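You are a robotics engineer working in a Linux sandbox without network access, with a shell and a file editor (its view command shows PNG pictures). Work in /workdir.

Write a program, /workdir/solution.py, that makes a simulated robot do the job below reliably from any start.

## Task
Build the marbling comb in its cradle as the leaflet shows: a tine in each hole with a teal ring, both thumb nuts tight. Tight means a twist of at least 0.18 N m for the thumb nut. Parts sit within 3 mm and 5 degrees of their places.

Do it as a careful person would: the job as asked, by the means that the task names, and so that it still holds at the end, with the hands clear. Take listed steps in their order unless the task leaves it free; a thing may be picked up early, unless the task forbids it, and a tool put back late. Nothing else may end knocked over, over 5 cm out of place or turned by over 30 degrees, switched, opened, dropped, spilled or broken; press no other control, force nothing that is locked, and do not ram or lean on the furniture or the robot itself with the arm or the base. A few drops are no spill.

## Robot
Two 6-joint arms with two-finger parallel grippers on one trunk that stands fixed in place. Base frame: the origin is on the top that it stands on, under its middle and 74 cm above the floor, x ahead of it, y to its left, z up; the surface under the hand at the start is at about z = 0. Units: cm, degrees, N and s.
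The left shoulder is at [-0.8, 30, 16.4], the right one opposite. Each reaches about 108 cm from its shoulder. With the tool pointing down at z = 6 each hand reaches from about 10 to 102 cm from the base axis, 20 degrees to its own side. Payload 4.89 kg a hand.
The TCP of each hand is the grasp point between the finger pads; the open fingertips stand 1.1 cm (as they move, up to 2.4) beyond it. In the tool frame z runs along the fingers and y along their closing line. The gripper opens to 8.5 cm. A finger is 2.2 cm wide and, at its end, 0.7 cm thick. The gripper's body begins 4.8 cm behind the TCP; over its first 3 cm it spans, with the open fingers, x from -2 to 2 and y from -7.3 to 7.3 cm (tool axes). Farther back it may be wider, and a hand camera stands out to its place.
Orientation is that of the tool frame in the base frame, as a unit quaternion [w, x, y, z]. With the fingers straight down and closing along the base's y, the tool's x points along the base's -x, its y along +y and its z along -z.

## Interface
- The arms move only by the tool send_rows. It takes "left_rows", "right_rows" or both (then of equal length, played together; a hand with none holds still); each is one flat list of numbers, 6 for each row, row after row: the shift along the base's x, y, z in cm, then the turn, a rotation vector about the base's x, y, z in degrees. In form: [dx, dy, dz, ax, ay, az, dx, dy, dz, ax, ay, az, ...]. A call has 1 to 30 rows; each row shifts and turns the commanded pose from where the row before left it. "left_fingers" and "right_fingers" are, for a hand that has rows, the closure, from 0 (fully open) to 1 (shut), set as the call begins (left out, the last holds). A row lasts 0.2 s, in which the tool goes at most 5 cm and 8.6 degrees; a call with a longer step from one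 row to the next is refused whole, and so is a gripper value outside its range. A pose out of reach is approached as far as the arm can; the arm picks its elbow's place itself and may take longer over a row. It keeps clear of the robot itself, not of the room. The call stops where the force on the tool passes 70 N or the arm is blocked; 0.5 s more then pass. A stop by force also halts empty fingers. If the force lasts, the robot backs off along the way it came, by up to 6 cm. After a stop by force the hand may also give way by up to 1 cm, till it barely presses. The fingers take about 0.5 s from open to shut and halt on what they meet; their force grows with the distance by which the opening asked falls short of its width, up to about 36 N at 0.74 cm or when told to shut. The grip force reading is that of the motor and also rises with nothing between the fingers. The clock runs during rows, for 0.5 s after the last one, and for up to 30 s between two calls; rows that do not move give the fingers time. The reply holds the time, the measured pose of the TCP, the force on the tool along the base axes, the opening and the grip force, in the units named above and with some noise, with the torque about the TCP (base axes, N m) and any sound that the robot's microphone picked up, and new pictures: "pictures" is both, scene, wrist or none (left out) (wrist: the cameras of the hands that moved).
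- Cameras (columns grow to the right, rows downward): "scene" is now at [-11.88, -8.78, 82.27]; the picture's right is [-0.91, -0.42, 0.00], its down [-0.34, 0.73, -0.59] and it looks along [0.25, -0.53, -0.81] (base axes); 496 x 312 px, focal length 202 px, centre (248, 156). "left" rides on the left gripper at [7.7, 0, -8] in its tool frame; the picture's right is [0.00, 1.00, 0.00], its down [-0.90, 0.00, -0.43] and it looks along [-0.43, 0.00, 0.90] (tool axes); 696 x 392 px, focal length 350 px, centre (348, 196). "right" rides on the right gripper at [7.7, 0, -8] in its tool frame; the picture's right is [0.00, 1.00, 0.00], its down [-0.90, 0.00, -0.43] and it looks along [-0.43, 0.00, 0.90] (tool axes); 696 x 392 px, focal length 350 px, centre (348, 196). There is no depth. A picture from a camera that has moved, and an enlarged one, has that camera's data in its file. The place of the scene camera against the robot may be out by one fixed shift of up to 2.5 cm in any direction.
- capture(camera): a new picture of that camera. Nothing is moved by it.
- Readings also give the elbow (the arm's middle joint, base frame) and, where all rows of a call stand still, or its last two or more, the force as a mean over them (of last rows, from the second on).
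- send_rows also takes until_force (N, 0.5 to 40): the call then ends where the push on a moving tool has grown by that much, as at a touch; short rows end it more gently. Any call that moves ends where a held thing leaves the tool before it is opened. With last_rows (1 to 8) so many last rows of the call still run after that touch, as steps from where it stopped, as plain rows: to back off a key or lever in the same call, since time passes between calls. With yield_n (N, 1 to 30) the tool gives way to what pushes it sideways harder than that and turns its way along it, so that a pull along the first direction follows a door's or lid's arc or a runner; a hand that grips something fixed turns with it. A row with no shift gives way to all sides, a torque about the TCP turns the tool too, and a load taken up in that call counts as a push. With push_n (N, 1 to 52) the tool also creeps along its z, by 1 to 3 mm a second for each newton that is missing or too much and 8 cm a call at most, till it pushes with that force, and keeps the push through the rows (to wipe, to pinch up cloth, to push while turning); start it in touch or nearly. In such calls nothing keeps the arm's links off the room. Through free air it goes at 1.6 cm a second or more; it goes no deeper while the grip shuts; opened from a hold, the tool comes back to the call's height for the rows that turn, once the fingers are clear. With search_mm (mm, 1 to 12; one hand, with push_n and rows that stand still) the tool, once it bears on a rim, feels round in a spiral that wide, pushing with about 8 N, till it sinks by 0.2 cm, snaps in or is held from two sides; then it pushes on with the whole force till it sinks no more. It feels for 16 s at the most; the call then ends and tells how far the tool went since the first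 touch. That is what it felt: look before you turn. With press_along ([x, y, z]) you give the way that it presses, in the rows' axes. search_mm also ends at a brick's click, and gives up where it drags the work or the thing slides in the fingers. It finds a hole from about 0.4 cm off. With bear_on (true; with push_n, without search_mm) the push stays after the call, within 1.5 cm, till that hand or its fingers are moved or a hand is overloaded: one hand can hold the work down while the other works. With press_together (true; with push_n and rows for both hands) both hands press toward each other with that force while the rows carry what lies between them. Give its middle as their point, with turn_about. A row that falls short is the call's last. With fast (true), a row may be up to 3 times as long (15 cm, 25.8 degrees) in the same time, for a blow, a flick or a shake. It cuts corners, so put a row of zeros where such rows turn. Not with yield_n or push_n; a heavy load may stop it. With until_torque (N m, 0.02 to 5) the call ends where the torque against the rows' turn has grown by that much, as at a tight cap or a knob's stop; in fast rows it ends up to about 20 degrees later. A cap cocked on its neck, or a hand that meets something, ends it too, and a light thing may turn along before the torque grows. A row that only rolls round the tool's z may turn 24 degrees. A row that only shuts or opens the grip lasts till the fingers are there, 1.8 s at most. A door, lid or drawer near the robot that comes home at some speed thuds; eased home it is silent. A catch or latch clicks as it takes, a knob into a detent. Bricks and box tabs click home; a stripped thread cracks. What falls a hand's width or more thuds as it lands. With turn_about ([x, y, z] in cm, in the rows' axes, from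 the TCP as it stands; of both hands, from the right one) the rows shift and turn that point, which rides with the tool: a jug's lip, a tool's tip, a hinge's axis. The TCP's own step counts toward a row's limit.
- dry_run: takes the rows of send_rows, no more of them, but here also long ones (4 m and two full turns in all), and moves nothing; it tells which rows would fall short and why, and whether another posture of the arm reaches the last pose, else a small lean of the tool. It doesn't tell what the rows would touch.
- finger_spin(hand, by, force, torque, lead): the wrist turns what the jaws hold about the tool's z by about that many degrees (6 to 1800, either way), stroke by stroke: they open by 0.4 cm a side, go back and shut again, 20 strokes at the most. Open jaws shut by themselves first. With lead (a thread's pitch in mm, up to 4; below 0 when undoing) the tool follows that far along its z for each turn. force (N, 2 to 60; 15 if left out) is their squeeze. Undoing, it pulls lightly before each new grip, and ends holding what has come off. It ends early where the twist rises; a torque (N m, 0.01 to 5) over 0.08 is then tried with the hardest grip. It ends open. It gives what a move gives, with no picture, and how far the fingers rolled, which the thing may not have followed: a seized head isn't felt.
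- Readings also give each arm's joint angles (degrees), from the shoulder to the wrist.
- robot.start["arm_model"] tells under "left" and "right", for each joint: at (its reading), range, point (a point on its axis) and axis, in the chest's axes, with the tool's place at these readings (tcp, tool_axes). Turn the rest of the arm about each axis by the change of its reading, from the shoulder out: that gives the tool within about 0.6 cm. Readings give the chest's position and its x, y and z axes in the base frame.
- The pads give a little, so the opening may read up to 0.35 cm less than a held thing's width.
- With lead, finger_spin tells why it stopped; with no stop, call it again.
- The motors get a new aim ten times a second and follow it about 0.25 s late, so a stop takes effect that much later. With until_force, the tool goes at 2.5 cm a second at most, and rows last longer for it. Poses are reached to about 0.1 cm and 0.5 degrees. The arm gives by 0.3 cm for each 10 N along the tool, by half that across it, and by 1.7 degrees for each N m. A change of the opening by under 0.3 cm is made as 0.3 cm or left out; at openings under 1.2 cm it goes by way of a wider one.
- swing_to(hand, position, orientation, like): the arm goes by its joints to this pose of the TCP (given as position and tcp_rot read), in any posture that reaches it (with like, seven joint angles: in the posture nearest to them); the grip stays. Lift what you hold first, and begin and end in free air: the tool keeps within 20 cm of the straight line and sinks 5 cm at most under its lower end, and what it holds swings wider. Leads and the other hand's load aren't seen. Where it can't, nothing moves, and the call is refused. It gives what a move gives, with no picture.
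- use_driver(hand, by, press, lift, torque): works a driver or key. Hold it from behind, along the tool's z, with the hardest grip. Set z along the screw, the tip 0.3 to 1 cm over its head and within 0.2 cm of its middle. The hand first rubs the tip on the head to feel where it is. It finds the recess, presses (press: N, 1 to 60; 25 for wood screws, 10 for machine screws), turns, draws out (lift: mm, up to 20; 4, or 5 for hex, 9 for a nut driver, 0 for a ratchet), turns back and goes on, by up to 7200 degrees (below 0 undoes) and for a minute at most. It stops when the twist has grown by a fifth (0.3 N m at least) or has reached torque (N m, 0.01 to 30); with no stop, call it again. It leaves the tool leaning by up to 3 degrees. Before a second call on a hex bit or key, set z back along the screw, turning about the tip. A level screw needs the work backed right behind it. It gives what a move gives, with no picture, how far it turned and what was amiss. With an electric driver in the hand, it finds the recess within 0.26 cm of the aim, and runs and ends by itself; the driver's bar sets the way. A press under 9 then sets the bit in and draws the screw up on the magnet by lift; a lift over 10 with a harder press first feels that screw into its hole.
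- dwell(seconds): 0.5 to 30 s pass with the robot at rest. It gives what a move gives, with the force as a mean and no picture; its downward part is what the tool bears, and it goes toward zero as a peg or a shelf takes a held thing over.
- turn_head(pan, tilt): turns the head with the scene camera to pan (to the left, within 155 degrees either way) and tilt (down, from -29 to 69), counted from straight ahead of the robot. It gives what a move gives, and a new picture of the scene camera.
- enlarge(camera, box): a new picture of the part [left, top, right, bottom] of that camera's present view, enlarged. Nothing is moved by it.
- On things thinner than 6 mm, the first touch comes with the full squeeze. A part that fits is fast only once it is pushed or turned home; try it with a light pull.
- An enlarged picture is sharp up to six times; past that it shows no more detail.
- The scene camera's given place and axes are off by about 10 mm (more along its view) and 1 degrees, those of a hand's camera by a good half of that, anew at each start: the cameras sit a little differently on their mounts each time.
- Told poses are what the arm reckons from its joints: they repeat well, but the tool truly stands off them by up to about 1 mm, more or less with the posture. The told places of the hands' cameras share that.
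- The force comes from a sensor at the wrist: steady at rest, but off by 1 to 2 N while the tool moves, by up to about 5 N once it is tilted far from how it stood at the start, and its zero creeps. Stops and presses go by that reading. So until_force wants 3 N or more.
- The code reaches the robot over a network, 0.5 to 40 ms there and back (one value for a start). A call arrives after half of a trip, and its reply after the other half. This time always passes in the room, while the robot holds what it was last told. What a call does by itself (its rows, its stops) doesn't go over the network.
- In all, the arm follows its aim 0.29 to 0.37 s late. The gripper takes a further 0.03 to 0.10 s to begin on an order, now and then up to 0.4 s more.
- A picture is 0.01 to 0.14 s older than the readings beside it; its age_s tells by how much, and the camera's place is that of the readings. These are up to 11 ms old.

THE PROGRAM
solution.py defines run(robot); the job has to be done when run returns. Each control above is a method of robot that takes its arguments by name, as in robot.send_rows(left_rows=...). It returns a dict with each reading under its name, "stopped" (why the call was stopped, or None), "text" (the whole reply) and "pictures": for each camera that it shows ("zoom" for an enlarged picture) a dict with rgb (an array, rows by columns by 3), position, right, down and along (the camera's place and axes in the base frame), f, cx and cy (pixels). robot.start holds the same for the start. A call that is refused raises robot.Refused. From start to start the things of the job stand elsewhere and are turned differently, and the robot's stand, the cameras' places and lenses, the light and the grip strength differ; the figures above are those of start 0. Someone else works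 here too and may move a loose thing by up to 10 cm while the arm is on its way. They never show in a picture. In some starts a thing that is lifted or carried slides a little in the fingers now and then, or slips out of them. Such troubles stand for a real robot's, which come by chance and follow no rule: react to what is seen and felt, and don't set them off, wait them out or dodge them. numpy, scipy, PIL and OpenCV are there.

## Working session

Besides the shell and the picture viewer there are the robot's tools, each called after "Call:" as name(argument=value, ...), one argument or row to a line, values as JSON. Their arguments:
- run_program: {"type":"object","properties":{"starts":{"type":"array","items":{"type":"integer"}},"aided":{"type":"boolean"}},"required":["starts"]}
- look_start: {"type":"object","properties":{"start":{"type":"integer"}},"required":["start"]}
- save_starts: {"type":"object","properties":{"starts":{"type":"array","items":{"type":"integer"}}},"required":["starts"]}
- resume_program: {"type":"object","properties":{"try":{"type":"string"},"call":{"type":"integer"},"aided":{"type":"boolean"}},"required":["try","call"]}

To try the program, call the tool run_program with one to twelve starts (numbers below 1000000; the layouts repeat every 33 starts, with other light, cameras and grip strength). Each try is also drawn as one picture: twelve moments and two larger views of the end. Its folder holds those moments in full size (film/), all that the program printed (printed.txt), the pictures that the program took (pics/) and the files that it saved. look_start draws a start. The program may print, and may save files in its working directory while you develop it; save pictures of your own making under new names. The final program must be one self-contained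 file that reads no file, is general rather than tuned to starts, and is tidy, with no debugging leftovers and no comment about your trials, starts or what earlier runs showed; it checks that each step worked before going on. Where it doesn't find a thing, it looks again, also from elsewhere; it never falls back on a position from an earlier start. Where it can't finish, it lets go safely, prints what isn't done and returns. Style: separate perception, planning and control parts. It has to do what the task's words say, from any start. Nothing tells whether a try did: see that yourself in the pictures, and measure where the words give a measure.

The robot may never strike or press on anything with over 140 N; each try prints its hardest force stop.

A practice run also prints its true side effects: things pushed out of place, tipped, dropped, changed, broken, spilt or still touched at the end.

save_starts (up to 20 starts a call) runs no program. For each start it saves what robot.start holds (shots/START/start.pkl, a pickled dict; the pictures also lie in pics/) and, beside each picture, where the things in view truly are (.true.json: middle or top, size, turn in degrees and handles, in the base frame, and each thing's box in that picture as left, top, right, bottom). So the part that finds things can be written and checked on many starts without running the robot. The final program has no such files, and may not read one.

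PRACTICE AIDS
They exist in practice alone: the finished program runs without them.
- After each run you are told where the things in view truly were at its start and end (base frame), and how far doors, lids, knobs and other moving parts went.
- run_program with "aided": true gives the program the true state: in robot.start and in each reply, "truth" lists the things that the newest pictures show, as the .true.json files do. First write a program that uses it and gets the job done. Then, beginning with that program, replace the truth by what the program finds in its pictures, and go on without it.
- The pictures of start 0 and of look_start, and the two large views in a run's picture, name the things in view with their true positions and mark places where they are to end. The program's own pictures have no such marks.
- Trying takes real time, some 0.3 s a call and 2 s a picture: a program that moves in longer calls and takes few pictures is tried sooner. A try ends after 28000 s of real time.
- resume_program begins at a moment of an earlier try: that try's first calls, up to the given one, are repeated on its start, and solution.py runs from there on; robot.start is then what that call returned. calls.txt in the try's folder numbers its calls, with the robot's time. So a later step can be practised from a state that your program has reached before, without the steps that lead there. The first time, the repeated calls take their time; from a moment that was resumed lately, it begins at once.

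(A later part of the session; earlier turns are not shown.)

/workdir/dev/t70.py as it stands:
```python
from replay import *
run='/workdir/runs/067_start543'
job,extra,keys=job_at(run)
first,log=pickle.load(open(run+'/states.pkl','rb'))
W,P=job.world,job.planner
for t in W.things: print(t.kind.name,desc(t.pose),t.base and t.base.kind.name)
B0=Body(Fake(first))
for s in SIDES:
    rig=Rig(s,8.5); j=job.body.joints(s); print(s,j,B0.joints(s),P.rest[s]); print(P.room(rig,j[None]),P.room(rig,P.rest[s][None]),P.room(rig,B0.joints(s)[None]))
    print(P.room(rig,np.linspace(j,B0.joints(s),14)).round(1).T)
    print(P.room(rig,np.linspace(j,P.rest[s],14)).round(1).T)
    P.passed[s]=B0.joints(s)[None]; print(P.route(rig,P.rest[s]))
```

```bash
cd /workdir/dev; sed -n 260,480p parts/50_planning.py
```

```text
            joints, poses = joints[fine], tools[fine]
            in_tool = carry(inverse(poses), points)
            x, y, z = np.moveaxis(carry(inverse(CAMERA), in_tool), -1, 0)
            seen = (np.abs(x) < 0.88 * z) & (np.abs(y) < 0.48 * z) & (norm(vec(x, y, z)) < 1.5 * distance)
            for box in finger_boxes(rig.opening):
                seen &= ~box.blocks(origin(CAMERA), in_tool)
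            worth = 1 / (1 + swing(self.body.joints(side), joints) / 400)
            for view in unlike:
                change = step_between(view.told, poses @ CAMERA)
                worth *= np.clip(norm(change[:, 3:]) / 110, 0.05, 1)
                worth *= np.clip(norm(change[:, :3]) / distance * 2, 0.2, 1)
            in_the_way = HEAD_COLUMN + other.links(idle, arm.VISIBLE) + hand_shape(4)[8:].moved(other.pose(idle))
            for k in np.argsort(-(seen @ weights) * worth)[:50]:
                links = in_the_way + arm.links(joints[k], arm.VISIBLE)[arm.ROOT]
                clear = ~hidden(origin(poses[k] @ CAMERA), points[seen[k]], screens, links)
                choices.append((weights[seen[k]] @ clear * worth[k], side, joints[k]))
        return [choice[1:] for choice in sorted(choices, key=lambda choice: -choice[0]) if choice[0] > 0]

    # ---- carries ----

    def strain(self, side, hold, tools, held, rise, stand_off=STAND_OFF):
        """What it costs to work at each pose of the tool; infinite where it cannot be done.

        The empty hand needs its stand-off behind the pose, the loaded one a rise above it.
        """
        arm, idle, (low, high) = ARMS[side], self.idle(side), self.sweep(side)
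        joints = arm.joints(np.stack([tools, tools @ shift(z=-stand_off), shift(z=rise) @ tools]))
        with np.errstate(invalid="ignore"):
            fine = ((swing(joints[:1], joints) < 45) & (joints[..., 0] > low) & (joints[..., 0] < high)).all(0)
        room = np.full(tools.shape[:-2] + (4,), np.inf)
        for stage, loaded in zip(joints, (False, False, True)):
            load = (hold, np.broadcast_to(held, tools.shape)[fine]) if loaded else ()
            room[fine] = np.minimum(room[fine], self.room(Rig(side, hold.opening, *load), stage[fine], idle))
            fine &= (room >= CLOSE).all(-1)
        cost = 6 * np.clip(1 - room[..., 0] / 3.2, 0, 1) ** 2 + 2 * np.clip(1 - room[..., 1] / 0.6, 0, 1) ** 2
        return np.where(fine, cost, np.inf)

    def ways(self, side, hold, pose, rise):
        """What it costs to hold a part at that pose, for each of the hold's grips and the part's turns."""
        key = (side, hold, rise, np.array([pose] + [thing.pose for thing in self.world.things]).tobytes())
            tools = grips(hold)[0][:, None]
            self.known[key] = self.strain(side, hold, pose @ turns(hold.kind) @ tools, inverse(tools), rise)

    def takes(self, part, side, hold):
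        unfit = np.inf if hold.low and abs(tilt_of(part.pose) - tilt_of(hold.lie)) > 45 else 0
        with self.world.supposing(without=[part]):
            return self.ways(side, hold, part.pose, lift_for(part)) + grips(hold)[1][:, None] + unfit

    def can_take(self, part, holds=None):
        return any(np.isfinite(self.takes(part, side, hold)).any()
                   for hold, side in product(holds or part.kind.holds[:1], SIDES))

    def in_reach(self, point):
        """Whether a hand gets to the table at that point with its fingers about upright, so with reach to spare."""
        tools = shift(*point[:2], 3) @ tool_axes(*grid(np.arange(0, 360, 15), (0, 25)))
        for side, arm in ARMS.items():
            joints, (low, high) = np.nan_to_num(arm.joints(tools)), self.sweep(side)
            if ((arm.slack(joints) > 0) & (joints[:, 0] > low) & (joints[:, 0] < high)).any():
                return True
        return False

    def moves(self, part, seat, holds=None):
        """The carries that take the part straight to the seat, the best first; by the usual hold if none is given."""
        moves = []
        for side, hold in product(SIDES, holds or part.kind.holds[:1]):
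            takes, tools = self.takes(part, side, hold), turns(part.kind) @ grips(hold)[0][:, None]
            if not np.isfinite(takes).any():
                continue
            with self.world.supposing(without=[part]):
                puts = np.min([self.ways(side, hold, shift(z=fall) @ seat.pose, seat.depth + HOVER) + fall / 2
                               for fall in seat.falls], 0)
            reach = swing(self.body.joints(side), ARMS[side].joints(part.pose @ tools))
            totals = takes + np.nan_to_num(reach) / 250 + puts.min(1)[:, None] + seat.cost
            for tried, failed in self.failed:
                if (tried, failed.side, failed.hold) == (part, side, hold):
                    totals += 1.5 * (norm(step_between(failed.grip, tools)[..., 3:]) < 25)
            moves += [Move(totals[g, t], side, hold, tools[g, t], seat) for g, t in np.argwhere(np.isfinite(totals))]
        return sorted(moves, key=lambda move: move.cost)

    def cost(self, part, seat):
        return min([move.cost for move in self.moves(part, seat)[:1]], default=np.inf)

    def table_seats(self, part, near, lies=None):
        """Places on the table, near that point, where the part can be left: at rest, or in one of these lies.

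        Those among the job's things come first, then those round them.
        """
        kind, (among, around) = part.kind, self.world.bare
        middles = around[(around[:, :2] % 2 == 0).all(1)]
        place, heading = grid(range(len(middles)), kind.headings(15 if kind.period else 30))
        lies = [kind.rest] if lies is None else lies
        poses, rods = flat(*middles[place, :2].T, heading), kind.rods.moved(lies[0])
        ends = np.concatenate([rods.a, rods.b])
        patch = dots(*(np.arange(axis.min() - 1.5, axis.max() + 1.6) for axis in ends.T[:2]), 0)
        covered = np.round(carry(poses, patch)) @ [1000, 1, 0]
        inner, fitting = (np.isin(covered, bare @ [1000, 1, 0]).mean(1) > 0.95 for bare in (among, around))
        poses, outer = poses[fitting], ~inner[fitting]
        centres, radii = rods.moved(poses).spheres()
        gaps = np.min([(box.distance(centres) - radii).min(-1) for box in self.world.boxes(but=[part])], 0)
        costs = np.interp(gaps, [1.3, 3.5, 6.0], [6.0, 1.5, 0.0]) + 4 * outer
        variety = np.random.default_rng(0).exponential(12, len(poses))
        ranks = np.argsort(norm((origin(poses) - near)[:, :2]) + 4 * costs + variety)
        best = [k for these in (~outer, outer) for k in ranks[(these & (gaps > 1.3))[ranks]][:70]]
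        return [Seat(None, poses[k] @ lie, 0.0, (0.0, 0.2, 0.45), costs[k]) for k, lie in zip(best, cycle(lies))]

    def stop_overs(self, part, seats, built=(), holds=None):
        """Carries to places from which the part can go on to each of the seats, once those parts are built in."""
        kind, found, ahead = part.kind, [], origin(seats[0].pose)
        stops = [seat for holder in self.world.all(HOLDER) if kind is TINE and not holds
                 for seat in holder_seats(holder) if not self.world.occupant(seat)]
        for count, stop in enumerate(stops + self.table_seats(part, ahead + 20 * unit(MIDDLE - ahead))):
            if moves := self.moves(part, stop, holds)[:2]:
                landings = [stop.local] if stop.base else stop.local @ inverse(kind.rest) @ LANDINGS @ kind.rest
                with self.world.supposing(without=[part]), self.world.supposing_built(built):
                    onward = max(self.cost(Thing(kind, local, stop.base), seat) for seat in seats for local in landings)
                    onward += 0 if self.in_reach(kind.middle(stop.pose)) else STOP_OVER_COST
                found += [replace(move, cost=move.cost + onward) for move in moves if np.isfinite(onward)]
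            if found and min(move.cost for move in found) < 3 + 4 * (kind is TINE) + 0.2 * count:
                break
        return sorted(found, key=lambda move: move.cost)

    def rescues(self, part, seats, built=()):
        """Carries that lay a fallen part where it can be taken as usual, or else turn it halfway up."""
        holds = part.kind.holds[1:]
        if part.base is not None:
            return []
        moves = self.stop_overs(part, seats, built, holds)
        if not moves and len(part.kind.halfway):
            moves = [replace(move, cost=move.cost + norm(origin(stop.pose) - MIDDLE) / 4)
                     for stop in self.table_seats(part, MIDDLE, part.kind.halfway)
                     for move in self.moves(part, stop, holds)[:2]]
        return sorted(moves, key=lambda move: move.cost)

    def blockers(self, part):
        """The fewest of the loose things beside a part that have to go before a hand can get at it."""
        centres = part.kind.rods.moved(part.pose).spheres()[0]
        near = [thing for thing in self.world.things if thing.kind.holds and thing.base is None
                and thing is not part and min(box.distance(centres).min() for box in thing.boxes()) < 8]
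        for things in chain.from_iterable(combinations(near, count) for count in (1, 2, 3)):
            with self.world.supposing(without=things):
                if self.can_take(part, part.kind.holds):
                    return things
        return ()

    def drags(self, tine):
        """Ways to draw a fallen tine toward the open, the best first; the fingertips reach a little beyond it."""
        place, beyond, heading, lean, flip = grid((1.0, 2.2, 3.4, HEAD), (0.1, 0.45, 1.0), np.arange(0, 360, 20),
                                                  DRAG_LEANS, (0, 180))
        ways, corner = origin(turn(z=heading) @ shift(x=-DRAG)), shift(x=np.where(lean, -1.1, 1.1))
        tops = shift(*carry(tine.pose, vec(0, 0, place)).T) @ shift(z=np.where(place < HEAD, 0.3, 0.65))
        tools = (tops @ turn(z=heading) @ shift(x=beyond) @ tool_axes(0, lean) @ corner @ turn(z=flip)
                 @ shift(z=-finger_reach(0)))
        centres, boxes = tine.kind.rods.moved(tine.pose).spheres()[0], self.world.boxes(but=[tine])
        now, soon, then = (np.min([box.distance(centres + share * ways[:, None]).min(-1) for box in boxes], 0)
                           for share in (0, 0.3, 1))
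        gains = np.minimum(then, 4) - np.minimum(now, 4) + 0.25 * ways @ unit(MIDDLE - tine.middle())
        costs = 3 * (DRAG - gains) + 2 * (1 - beyond) + np.abs(place - 3.4) / 1.5 + lean / 30
        for made in self.dragged:
            costs += 3 * (norm(origin(tools) - origin(made.tool)) < 1.5)
        useful, shut, drags = (gains > 0.8) & (soon > now - 0.15), replace(tine.kind.holds[0], opening=0.0), []
        tools, ways, costs = tools[useful], ways[useful], costs[useful]
        for side in SIDES if useful.any() else ():
            with self.world.supposing(without=[tine]):
                totals = costs + sum(self.strain(side, shut, poses, inverse(tools) @ tine.pose, 0.0)
                                     for poses in (tools, shift(*ways.T) @ tools)) / 2
            drags += [Drag(totals[k], side, tools[k], ways[k]) for k in np.flatnonzero(np.isfinite(totals))]
        return sorted(drags, key=lambda drag: drag.cost)

    def options(self, part, seat, patience):
        """Carries that bring the part on toward the seat: straight ones up to that cost, stop-overs, the rest."""
        straight = self.moves(part, seat)
        yield from [move for move in straight if move.cost < patience][:10]
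        yield from self.stop_overs(part, [seat])[:8]
        yield from [move for move in straight if move.cost >= patience][:10]
        yield from self.rescues(part, [seat])[:10]

    def pairs(self, parts, seats):
        """Which part is to go to which seat, as part and seat; the easiest first."""
        with self.world.supposing(without=[part for part in parts if part.kind is TINE]):
            costs = np.array([[min(self.cost(part, seat), 3 * STOP_OVER_COST) for seat in seats] for part in parts])
        pairs = [(parts[p], seats[s]) for p, s in zip(*linear_sum_assignment(costs))]
        return sorted(pairs, key=lambda pair: (min(self.cost(*pair), 3 * STOP_OVER_COST), not self.can_take(pair[0])))

    def puts(self, rig, seat):
        """How the held part can be turned in the seat, and from what height it is let go; the best first."""
        turned, fall = grid(range(len(turns(rig.kind))), seat.falls)
        turned = turns(rig.kind)[turned]
        tools = shift(z=fall) @ seat.pose @ turned @ inverse(rig.held)
        costs = (self.strain(rig.side, rig.hold, tools, rig.held, seat.depth + HOVER) + fall
                 + np.nan_to_num(swing(self.body.joints(rig.side), ARMS[rig.side].joints(tools))) / 250)
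        return [(turned[k], fall[k]) for k in np.argsort(costs) if np.isfinite(costs[k])]

    def strokes(self, seat):
        """Ways to turn a nut clockwise on that stud, the best first."""
        (holds, costs), strokes = grips(NUT.holds[0], to_carry=False), []
        down = shift(*origin(seat.pose) + (NUT_DOWN - seat.local[2, 3]) * UP)
        axes, held = turn(z=-np.arange(0, 360, STEP)) @ holds[:, None], inverse(holds[:, None])
        for side in SIDES:
            with self.world.supposing(without=[self.world.occupant(seat)]):
                turning, coming = (self.strain(side, NUT.holds[0], down @ axes, held, NUT_CATCH, back)
                                   for back in (0.0, STAND_OFF))
            joints = ARMS[side].joints(down @ axes)
            smooth = np.nan_to_num(swing(joints, np.roll(joints, 1, 1)), nan=99) < 15
            worst = turning
            for count, arc in enumerate(np.arange(STEP, STROKES[-1] + 1, STEP), 1):
                worst = np.maximum(worst, np.roll(np.where(smooth, turning, np.inf), -count, 1))
                totals = (np.maximum(worst, np.roll(coming, -(count // 2), 1)) + 0.3 * costs[:, None]
                          + 300 / arc + 2 * (arc < FACE))
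                strokes += [Stroke(totals[g, t], side, axes[g, t], arc) for g, t in enumerate(totals.argmin(1))
                            if arc in STROKES and np.isfinite(totals[g, t])]
        return sorted(strokes, key=lambda stroke: stroke.cost)


def lift_for(part):
    """How far a part has to be raised to be clear of where it sits."""
    least = 3.0 if part.base is None else SHANK + 1.5 if part.kind is TINE else 4.0
    return max(LOW_FLOOR + 0.5 - part.pose[2, 3], least)
```

```bash
cd /workdir/dev; python3 t70.py; head -60 ../runs/067_start543/trace.txt | cut -c1-220; cat ../runs/067_start543/printed.txt | head -30; cat replay.py
```

```text
cradle (20.57,-36.00,0.00) yaw 89.81 tilt 0.0 None
spine (30.79,-31.30,0.00) yaw 90.04 tilt 0.0 None
tine holder (28.42,-68.54,0.00) yaw 97.07 tilt 0.0 None
tine holder (21.09,-8.75,0.00) yaw 67.72 tilt 0.0 None
handle bar (22.47,-55.27,0.00) yaw 9.83 tilt 0.0 None
thumb nut (30.16,-15.19,0.00) yaw 0.00 tilt 0.0 None
thumb nut (35.74,-63.69,0.00) yaw 0.00 tilt 0.0 None
left [92.  17.7 72.3 94.9 99.4 61.4] [39.8 20.3 70.1 90.4 89.9 40. ] [  0. -15. 100.  85.  90.   0.]
[[ 2.41   5.2    6.    18.584]] [[15.     5.2    6.     6.498]] [[11.22   5.2    6.    19.246]]
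[[  2.4  -0.8  -4.3  -6.6  -8.5 -10.1  -9.5  -5.5  -1.    3.6   7.3  10.9  11.3  11.2]
 [  5.2   5.2   5.2   5.2   5.2   5.2   5.2   5.2   5.2   5.2   5.2   5.2   5.2   5.2]
 [  6.    6.    6.    6.    6.    6.    6.    6.    6.    6.    6.    6.    6.    6. ]
 [ 18.6  24.9  25.2  25.1  24.9  24.7  24.5  24.4  24.2  24.1  24.   23.8  23.7  19.2]]
[[ 2.4 -1.7 -3.3 -4.  -1.3  4.2 10.4 13.9 14.1 14.3 14.5 14.6 14.8 15. ]
 [ 5.2  5.2  5.2  5.2  5.2  5.2  5.2  5.2  5.2  5.2  5.2  5.2  5.2  5.2]
 [ 6.   6.   6.   6.   6.   6.   6.   6.   6.   6.   6.   6.   6.   6. ]
 [18.6 26.3 26.8 27.3 27.7 28.1 28.4 28.6 22.8 14.8  7.2  7.   6.7  6.5]]
None
right [ -67.5  -18.3  101.5   90.3   92.7 -157.6] [-88.6   2.1  85.8  87.9  90.  -88.5] [120. -15. 100.  85.  90.   0.]
[[ 2.994  5.2    6.    30.362]] [[-9.228  5.2    6.     6.498]] [[14.36   5.2    6.    15.506]]
[[ 3.   4.4  5.6  6.8  8.   9.2 10.3 11.4 12.5 13.6 14.6 14.8 14.6 14.4]
 [ 5.2  5.2  5.2  5.2  5.2  5.2  5.2  5.2  5.2  5.2  5.2  5.2  5.2  5.2]
 [ 6.   6.   6.   6.   6.   6.   6.   6.   6.   6.   6.   6.   6.   6. ]
 [30.4 30.3 30.2 30.1 30.  29.9 29.7 29.5 29.3 28.  24.9 21.8 18.7 15.5]]
[[ 3.  -0.4 -2.  -1.9 -5.1 -5.  -1.4  0.9 -1.1 -6.9 -7.  -6.1 -8.4 -9.2]
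 [ 5.2  5.2  5.2  5.2  5.2  5.2  5.2  5.2  5.2  5.2  5.2  5.2  5.2  5.2]
 [ 6.   6.   6.   6.   6.   6.   6.   6.   6.   6.   6.   6.   6.   6. ]
 [30.4 30.1 29.9 29.6 29.5 29.3 29.2 29.1 29.  28.9 24.8 10.   6.6  6.5]]
None
1 0.0 capture
2 0.0 capture
3 0.0 dry_run
4 7.4 send_rows l n15 d[-52.17 -12.53 2.12 -2.53 -9.82 -30.34]  p[-5.67 -21.8 33.97] F[0.1 0.1 0.4] T[-0.01 0.02 0.01] o8.51 g0.1 
5 7.4 capture
6 7.4 dry_run
7 13.5 send_rows r n14 d[11.37 19.48 2.51 -6.78 5.82 89.8]  p[32.02 -72.86 38.63] F[0.0 -1.1 0.3] T[0.12 -0.01 -0.02] o8.51 g0.1 
8 13.5 capture
##    no way True [  0. -15. 100.  85.  90.   0.]
##    no way True [120. -15. 100.  85.  90.   0.]
## A step failed, as the left arm finds no way to its rest.
9 13.5 capture
10 13.5 capture
##    no way True [  0. -15. 100.  85.  90.   0.]
##    no way True [120. -15. 100.  85.  90.   0.]
## A step failed, as the left arm finds no way to its rest.
11 13.5 capture
12 13.5 capture
##    no way True [  0. -15. 100.  85.  90.   0.]
##    no way True [120. -15. 100.  85.  90.   0.]
## A step failed, as the left arm finds no way to its rest.
13 13.5 capture
14 13.5 capture
##    no way True [  0. -15. 100.  85.  90.   0.]
##    no way True [120. -15. 100.  85.  90.   0.]
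## A step failed, as the left arm finds no way to its rest.
##    no way True [  0. -15. 100.  85.  90.   0.]
##    no way True [120. -15. 100.  85.  90.   0.]
##    no way True [  0. -15. 100.  85.  90.   0.]
##    no way True [120. -15. 100.  85.  90.   0.]
## Not done: find the parts, fetch the far parts, seat the spine, set the tines, lay the handle bar, start the nuts, tighten the nuts.
## END 13.5 cpu 38
[8] A step failed, as the left arm finds no way to its rest.
[10] A step failed, as the left arm finds no way to its rest.
[12] A step failed, as the left arm finds no way to its rest.
[14] A step failed, as the left arm finds no way to its rest.
[14] Not done: find the parts, fetch the far parts, seat the spine, set the tines, lay the handle bar, start the nuts, tighten the nuts.
[14] END 13.5 cpu 38
from plib import *
import pickle, glob
NAMES={'comb spine':SPINE,'comb handle bar':BAR,'thumb nut':NUT,'tine holder':HOLDER,'comb cradle':CRADLE,'comb leaflet':LEAFLET,'comb tine':TINE}
class Fake:
    def __init__(s,st): s.start=st
def load(run,lo=0,hi=10**6):
    first,log=pickle.load(open(run+'/states.pkl','rb'))
    files=[f[:-4] for f in sorted(glob.glob(run+'/pics/*.png'),key=lambda f:int(f.split('/')[-1].split('_')[0])) if '/000_' not in f]
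    calls=[int(l.split()[0]) for l in open(run+'/trace.txt') if l.split()[2:3] in (['capture'],['enlarge']) and l[0]!='#'] if os.path.exists(run+'/trace.txt') else list(range(999))
    body=Body(Fake(first)); views=[]; truth={}
    for (c,cam,st),f,n in zip(log,files,calls):
        if not lo<=n<=hi or (c=='enlarge' and not views): continue
        for t in st.get('truth',[]): truth[(t['name'],round(t['centre'][0]/1.5),round(t['centre'][1]/1.5))]=t
        if cam=='scene': continue
        body.state=st; p=vis0.load(f); v=body.view(cam,p,views[-1].whole if c=='enlarge' else None); v.rgb=p['rgb']; v.name=f.split('/')[-1]; v.side=cam; v.state=st; v.n=n; v.tool=body.pose(cam)
        v.whole=views[-1].whole if c=='enlarge' else v; views.append(v)
    return body,views,list(truth.values())
RUNS=sorted(glob.glob('/workdir/runs/01[56]_start*'),key=lambda r:int(r.split('start')[1]))

def mounts_of(run,body):
    for l in open(run+'/trace.txt'):
        if l.startswith('##    mount'):
            body.mounts[l.split()[2]][:]=np.array(l[l.index('[')+1:l.index(']')].split(),float)

import devhook
def job_at(run,key=None):
    """A Job restored from a snapshot (the last one if no key)."""
    snaps=pickle.load(open(run+'/snaps.pkl','rb')); key=key or max(snaps); 
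    if not isinstance(key,tuple): key=[k for k in snaps if k[0]==key][0]
    s=snaps[key]; job=Job(Fake(s['state'])); extra=devhook.restore(vars(sol),job,s); return job,extra,list(snaps)
```

```bash
cd /workdir/dev; cat parts/20_robot.py; cat parts/60_control.py
```

```text
# =============================================================================
# Robot model
# =============================================================================

SIDES = ("left", "right")
OTHER = {"left": "right", "right": "left"}
FULL_OPENING = 8.5
CAMERA = frame(np.array([[0, -0.902, -0.431], [1, 0, 0], [0, -0.431, 0.902]]), [7.7, 0, -8])
HEAD_COLUMN = Capsules.of([((0, 0, 0), (0, 0, 4.7), 4.5), ((-7, 0, 9), (4, 0, 9), 1.5),
                           ((0, 0, 10), (-14, 0, 70), 1.0), ((-4, 0, 10), (-14.5, 0, 70), 1.5),
                           ((-13, 0, 76), (-13, 0, 84), 10.0)])
KEEP_OUT = 1.0  # the robot's own control holds its links this far apart, or up to 1.2 more


def finger_reach(opening):
    """How far the fingertips stand beyond the TCP."""
    return float(np.interp(opening, [0, 1.3, 2.5, 4.25, 6.5, 8.5], [2.42, 2.45, 2.39, 2.24, 1.8, 1.12]))


def finger_boxes(opening):
    """The fingers and the links behind them, in the tool frame."""
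    tip, side = finger_reach(opening), opening / 2
    return [box for s in (-1, 1) for box in (
        Box.standing(2.2, 0.75, tip - 4.0, tip, y=s * (side + 0.375)),
        Box.standing(2.2, 1.6, tip - 6.0, tip - 1.8, y=s * (side + 0.8)),
        Box.standing(3.9, 5.6, -9.0, tip - 5.0, y=s * (side / 2 + 3.2)))]


def hand_shape(opening):
    """The hand at its true size, in the tool frame: the four fingertip rods first."""
    tip, side = finger_reach(opening), opening / 2
    span = 4.6 + 0.12 * opening
    rods = [((x, s * (side + 0.37), tip - 0.37), (x, s * (side + 0.37), tip - 2.4), 0.42)
            for s in (-1, 1) for x in (-0.73, 0.73)]
    for s in (-1, 1):
        rods += [((0, s * (side + 0.7), tip - 2.8), (0, s * (side + 1.4), tip - 5.2), 1.2),
                 ((0, s * (side + 1.4), tip - 5.8), (0, s * span, -6.5), 1.9)]
    rods += [((0, -span, -7.5), (0, span, -7.5), 2.0), ((0, 0, -9.6), (0, 0, -14), 5.4),
             ((7.9, -1, -10), (7.9, 1, -10), 2.6)]
    return Capsules.of(rods)


def hand_keep_out(opening):
    """The hand as the robot's own control keeps it clear of the robot."""
    span, side, tip = 4.1 + 0.24 * opening, opening / 2, finger_reach(opening) - 1.6
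    return Capsules.of([((0, 0, -14), (0, 0, -9.9), 4.3), ((0, -span, -6.2), (0, span, -6.2), 1.2),
                        ((0, side + 1, -4), (0, side, tip), 0.7), ((0, -side - 1, -4), (0, -side, tip), 0.7),
                        ((7.9, 0, -10.5), (7.9, 0, -10.5), 1.2)])


class Arm:
    """Kinematics and shape of one arm, elbow up and wrist over the hand.

    The left arm mirrors the right one, so both are reckoned as a right arm.
    """

    SHOULDER = np.array([6.0, -42.0, 16.4])
    UPPER, FORE, OFFSET, LINK, HAND = 42.5, 39.2, 13.4, 10.0, 24.2
    LOWEST = np.array([-170.0, -95, 2, -66, -170, -175])
    HIGHEST = np.array([170.0, 112, 164, 273, 170, 175])
    # Links: foot, column, shoulder, its bulge, upper arm, elbow, forearm and three at the wrist.
    SOLID = np.array([9.5, 6.3, 7.3, 7.8, 5.0, 6.9, 3.8, 5.4, 3.9, 4.3])  # radii at which they bump into things
    VISIBLE = np.array([7.6, 6.0, 6.0, 5.0, 5.0, 6.0, 4.0, 4.2, 4.2, 4.2])
    ROOT, MOVING, WRIST, SHOULDERS, OUTER = slice(0, 5), slice(2, None), slice(7, None), slice(2, 4), slice(4, None)

    def __init__(self, side):
        self.mirror = np.array([1.0, 1.0 if side == "right" else -1.0, 1.0])
        self.foot = self.SHOULDER * self.mirror * [1, 1, 0]

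    @staticmethod
    def _axes(heading, pitch):
        """Directions aside from the arm's plane, and forward and down in it."""
        ahead, aside = vec(np.cos(heading), np.sin(heading), 0), vec(-np.sin(heading), np.cos(heading), 0)
        cos, sin = np.cos(pitch)[..., None], np.sin(pitch)[..., None]
        return aside, cos * ahead - sin * UP, -sin * ahead - cos * UP

    def _chain(self, joints):
        q = np.radians(np.moveaxis(np.asarray(joints, float), -1, 0))
        elbow = self.SHOULDER - self.UPPER * self._axes(q[0], q[1])[2]
        wrist = elbow - self.FORE * self._axes(q[0], q[1] + q[2])[2]
        aside, forward, down = self._axes(q[0], q[1] + q[2] - q[3])
        cos5, sin5, cos6, sin6 = (f(a)[..., None] for a in q[4:] for f in (np.cos, np.sin))
        z = sin5 * down + cos5 * aside
        x = sin6 * (sin5 * aside - cos5 * down) - cos6 * forward
        return elbow, wrist, aside, forward, x, z

    def pose(self, joints):
        _, wrist, aside, forward, x, z = self._chain(joints)
        place = wrist + self.OFFSET * aside + self.LINK * forward + self.HAND * z
        x, z = x * self.mirror, z * self.mirror
        return frame(np.stack([x, np.cross(z, x), z], -1), place * self.mirror)

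    def joints(self, pose):
        """The joint angles for a pose of the TCP; not-a-number where it is out of reach."""
        x, z = pose[..., :3, 0] * self.mirror, pose[..., :3, 2] * self.mirror
        reach = origin(pose) * self.mirror - self.HAND * z - self.SHOULDER
        with np.errstate(invalid="ignore", divide="ignore"):
            heading = np.arctan2(reach[..., 1], reach[..., 0]) - np.arcsin(self.OFFSET / norm(reach[..., :2]))
            heading = (heading + np.pi) % (2 * np.pi) - np.pi
            aside, ahead, _ = self._axes(heading, np.zeros_like(heading))
            pitch = np.arctan2(-dot(z, ahead), -z[..., 2])
            _, forward, down = self._axes(heading, pitch)
            q5 = np.arccos(np.clip(dot(z, aside), -1, 1))
            q6 = np.arctan2(dot(x, aside) * np.sin(q5) - dot(x, down) * np.cos(q5), -dot(x, forward))
            wrist = reach - self.LINK * forward
            out, up = dot(wrist, ahead), wrist[..., 2]
            q3 = np.arccos((out ** 2 + up ** 2 - self.UPPER ** 2 - self.FORE ** 2) / (2 * self.UPPER * self.FORE))
            q2 = np.arctan2(out, up) - np.arctan2(self.FORE * np.sin(q3), self.UPPER + self.FORE * np.cos(q3))
        return np.degrees(np.stack([heading, q2, q3, q2 + q3 - pitch, q5, q6], -1))

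    def links(self, joints, radii=SOLID):
        elbow, wrist, aside, forward, _, z = self._chain(joints)
        shoulder, turning = self.SHOULDER, wrist + self.OFFSET * aside
        hand, root, along = turning + self.LINK * forward, shoulder + 13.8 * aside, unit(elbow - shoulder)
        ends = [(shoulder - 16.4 * UP, shoulder - 12.6 * UP), (shoulder - 16 * UP, shoulder + 1.5 * UP),
                (shoulder + 3.8 * aside, shoulder + 15.8 * aside), (root - along, root + 3 * along),
                (root, elbow + 13.8 * aside),
                (elbow + 2.7 * aside, elbow + 16 * aside), (elbow + 0.7 * aside, wrist + 0.7 * aside),
                (wrist - 1.3 * aside, wrist + 12.7 * aside), (turning - forward, hand + forward),
                (hand - 1.8 * z, hand + 8.2 * z)]
        return Capsules.of([(a * self.mirror, b * self.mirror, r) for (a, b), r in zip(ends, radii)])

    def slack(self, joints):
        """About how many cm the arm stands from its joint stops and singular postures."""
        _, wrist, _, forward, _, _ = self._chain(joints)
        out = dot(wrist + self.LINK * forward - self.SHOULDER, self._axes(np.radians(joints[..., 0]), np.zeros(()))[1])
        stops = np.minimum(joints - self.LOWEST, self.HIGHEST - joints).min(-1)
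        return np.min([(stops - 1.5) / 1.5, (joints[..., 2] - 14) / 5, (60 - np.abs(joints[..., 4] - 90)) / 4,
                       (out - 7) / 2], 0)


ARMS = {side: Arm(side) for side in SIDES}


def tool_axes(yaw, lean):
    """Fingers down, the camera facing along yaw; then leant so that the fingers point that way."""
    return turn(z=yaw) @ turn(y=180 - np.asarray(lean, float))


# =============================================================================
# Control
# =============================================================================

ROW_SHIFT, ROW_TURN, CALL_ROWS = 4.6, 8.0, 30


class Body:
    """The robot: its latest readings, its cameras, and the moves that it is given."""

    def __init__(self, robot):
        self.robot, self.state = robot, dict(robot.start)
        self.mounts = {side: np.zeros(6) for side in SIDES}  # how far each camera sits off its told place

    def call(self, control, **arguments):
        try:
            reply = getattr(self.robot, control)(**arguments)
        except self.robot.Refused as refusal:
            raise Failure(f"{control} was refused: {refusal}") from refusal
        self.state.update(reply)
        return reply

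    # ---- readings ----

    def pose(self, side):
        axes = Rotation.from_quat(np.roll(self.state[side + "_tcp_rot"], -1)).as_matrix()
        return frame(axes, self.state[side + "_position"])

    def joints(self, side):
        return np.delete(np.array(self.state[side + "_joint angles"], float), 2)

    def opening(self, side):
        return self.state[side + "_opening"]

    def holds(self, side, hold):
        return (abs(self.opening(side) - hold.width + 0.05) < min(0.35, 0.6 * hold.width)
                and self.state[side + "_grip_force"] > 6)

    def wrench(self, side):
        """Force on the tool, and torque about the TCP."""
        return np.array(self.state[side + "_ft_force"], float), np.array(self.state[side + "_ft_torque"], float)

    # ---- cameras ----

    def view(self, side, picture, whole=None):
        arm, other = ARMS[side], OTHER[side]
        links = (HEAD_COLUMN + arm.links(self.joints(side), arm.VISIBLE)[arm.ROOT]
                 + ARMS[other].links(self.joints(other), arm.VISIBLE)
                 + hand_shape(self.opening(other)).moved(self.pose(other)))
        fingers = [box.moved(self.pose(side)) for box in finger_boxes(self.opening(side))]
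        picture = dict(picture, position=origin(self.pose(side) @ CAMERA))  # so that pictures and moves agree
        return View(side, picture, self.mounts[side], fingers, links, whole)

    def look(self, side):
        return self.view(side, self.call("capture", camera=side)["pictures"][side])

    def magnify(self, side, whole, points):
        """An enlarged picture of the part of the whole view that holds the points."""
        pixels = np.clip(whole.project(points), 0, whole.size)
        size = whole.size * np.clip((np.ptp(pixels, axis=0) / whole.size).max() + 0.03, 0.25, 1)
        corner = np.clip((pixels.min(0) + pixels.max(0) - size) / 2, 0, whole.size - size)
        box = [int(value) for value in (*corner, *(corner + size))]
        return self.view(side, self.call("enlarge", camera=side, box=box)["pictures"]["zoom"], whole)

    # ---- moves ----

    def rows(self, side, poses, start=None):
        return step_between(np.concatenate([[self.pose(side) if start is None else start], poses[:-1]]), poses)

    def follow(self, side, poses, opening=None, start=None, **options):
        """Takes the tool through the poses, one for each row; tells whether it was stopped.

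        The rows lead on from where the tool is, or from the start that it was last sent to.
        """
        rows = self.rows(side, np.asarray(poses), start)
        if opening is not None:
            options[side + "_fingers"] = float(np.clip(1 - opening / FULL_OPENING, 0, 1))
        for first in range(0, len(rows), CALL_ROWS):
            options[side + "_rows"] = rows[first:first + CALL_ROWS].ravel().tolist()
            stopped = self.call("send_rows", **options)["stopped"]
            if stopped and "left the tool" in stopped and not opening:
                raise Dropped(f"the part slipped from the {side} hand")
            if stopped:
                return True
        return False

    def set_fingers(self, side, opening):
        self.follow(side, [self.pose(side)], opening)

    def open_to(self, side, opening):
        """Sets the empty fingers; a small change is made by way of a wider opening, or it would be left out."""
        off = abs(self.opening(side) - opening)
        for width in (opening, ) if off > 0.4 else (opening + 1, opening) if off > 0.15 else ():
            self.set_fingers(side, width)

    def glide(self, side, goal, pace=1.0, **options):
        """A straight move at that share of the top speed; tells whether it was stopped."""
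        start = self.pose(side)
        return self.follow(side, between(start, goal, eased(effort(step_between(start, goal)) / pace)), **options)

    def settle(self, side, goal, within=0.04):
        """Takes out what is left between the tool and the goal."""
        for _ in range(3):
            left = step_between(self.pose(side), goal)
            if norm(left[:3]) < within and norm(left[3:]) < 6 * within:
                return
            self.glide(side, goal, 0.5)
        if norm(left[:3]) > 0.5 or norm(left[3:]) > 2:
            raise Failure(f"the {side} hand falls short of its aim")

    def lower(self, side, goal, entry, touch):
        """Goes straight down to the goal or a touch, creeping at the end and at that height over it.

        Gives how far the tool stays short.
        """
        heights = [self.pose(side)[2, 3] - goal[2, 3]]
        while heights[-1] > 0:
            creep = heights[-1] < 0.5 or -0.5 < heights[-1] - entry < 0.6
            heights.append(max(0.0, heights[-1] - (0.1 if creep else 0.3)))
        self.follow(side, shift(z=heights[1:] or [0.0]) @ goal, until_force=touch)
        return self.pose(side)[2, 3] - goal[2, 3]

    def route_poses(self, side, route):
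        arm, poses = ARMS[side], []
        for start, end in zip([self.joints(side)] + route, route):
            fine = np.linspace(start, end, 100)
            along = arm.pose(fine)
            spent = np.concatenate([[0], np.cumsum(effort(step_between(along[:-1], along[1:])) + 1e-6)])
            shares = np.interp(eased(spent[-1]) * spent[-1], spent, np.linspace(0, 1, len(fine)))
            poses.append(arm.pose(start + shares[:, None] * (end - start)))
        return np.concatenate(poses)

    def travel(self, side, route, opening=None):
        poses = self.route_poses(side, route)
        if self.follow(side, np.concatenate([poses, poses[-1:]]), opening):
            raise Failure(f"the {side} arm was stopped on its way")
        if swing(self.joints(side), route[-1]) > 8:
            raise Failure(f"the {side} arm did not arrive")

    def can_follow(self, side, route, then=()):
        """Asks the robot whether it could go along the route, and from there straight through further poses."""
        poses = self.route_poses(side, route)
        picks = np.linspace(len(poses) - 1, 0, min(len(poses), CALL_ROWS - len(then)))[::-1]
        rows = self.rows(side, np.array([*poses[np.round(picks).astype(int)], *then]))
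        try:
            return "every row is in reach" in self.call("dry_run", **{side + "_rows": rows.ravel().tolist()})["text"]
        except Failure:
            return False


class Crank:
    """A hand at a nut, that turns about the nut's axis and follows its thread; angles grow clockwise."""

    def __init__(self, body, stroke, nut, centre):
        self.body, self.side, self.grip, self.arc = body, stroke.side, stroke.grip, stroke.arc
        self.nut, self.centre, self.angle, self.shut = nut, centre, stroke.arc / 2, False
        self.short_arc = min(stroke.arc, FACE)  # that of the strokes in which the twist is felt
        self.idle = np.polynomial.Polynomial([0.0])

    def tool(self, angle):
        return shift(*self.centre, self.nut.pose[2, 3]) @ turn(z=-angle) @ self.grip

    def turn_to(self, angle):
        start, pace = self.angle, 0.6 if self.shut else 1.0
        angles = start + (angle - start) * eased(abs(angle - start) / ROW_TURN / pace)
        sinking = np.minimum(PITCH * (angles - start) / 360, self.nut.local[2, 3] - NUT_DOWN) * self.shut
        try:
            if self.body.follow(self.side, shift(z=-sinking) @ self.tool(angles), start=self.tool(start)):
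                raise Failure("the hand was stopped as it turned about the nut")
        except Dropped:  # the nut resists so much that the pads have slid off it
            angle = (90 - yaw_of(self.body.pose(self.side) @ inverse(self.grip))) % 360 - 90
        self.angle, self.nut.local = angle, shift(z=-sinking[-1]) @ self.nut.local

    def take_hold(self, angle=0.0):
        self.let_go()
        self.turn_to(angle)
        self.body.settle(self.side, self.tool(angle), 0.12)
        self.shut = True
        self.body.set_fingers(self.side, 0)
        if not self.body.holds(self.side, NUT.holds[0]):
            raise Failure("the fingers missed the nut")

    def let_go(self):
        if self.shut:
            self.body.set_fingers(self.side, NUT.holds[0].opening)
            self.shut = False

    def opening(self):
        return self.body.opening(self.side)

    def twist(self):
        """The torque about the nut's axis that the wrist feels."""
        force, torque = self.body.wrench(self.side)
        lever = (origin(self.body.pose(self.side)) - vec(*self.centre, 0)) / 100
        return torque[2] + np.cross(lever, force)[2] - self.idle(self.angle)

    def steps(self, angle, size):
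        """Turns to the angle in steps, or till the pads begin to slide off; yields the twist at rest after each."""
        for angle in np.linspace(self.angle, angle, round(abs(angle - self.angle) / size) + 1)[1:]:
            self.turn_to(angle)
            yield self.twist()
            if self.shut and not self.body.holds(self.side, NUT.holds[0]):
                return

    def tare(self):
        """Learns what the wrist's sensor reads along the short arc with the fingers open."""
        self.let_go()
        self.turn_to(0)
        readings = [(self.angle, twist) for end in (self.short_arc, 0) for twist in self.steps(end, STEP)]
        self.idle = np.polynomial.Polynomial.fit(*np.transpose(readings), 2)
        print("   idle", np.round(readings, 2)[:, 1])


def effort(steps):
    """How many rows each step takes at the top speed."""
    return np.maximum(norm(steps[..., :3]) / ROW_SHIFT, norm(steps[..., 3:]) / ROW_TURN)


def eased(rows):
    """How far along a move of that many full rows each row ends, if it starts and stops gently."""
    for count in range(1, int(rows) + 6):
        order = np.arange(count)
        sizes = np.minimum(1, np.minimum(0.5 * (order + 1), 0.3 * (count - order)))
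        if sizes.sum() >= rows:
            break
    return np.cumsum(sizes) / sizes.sum()
```

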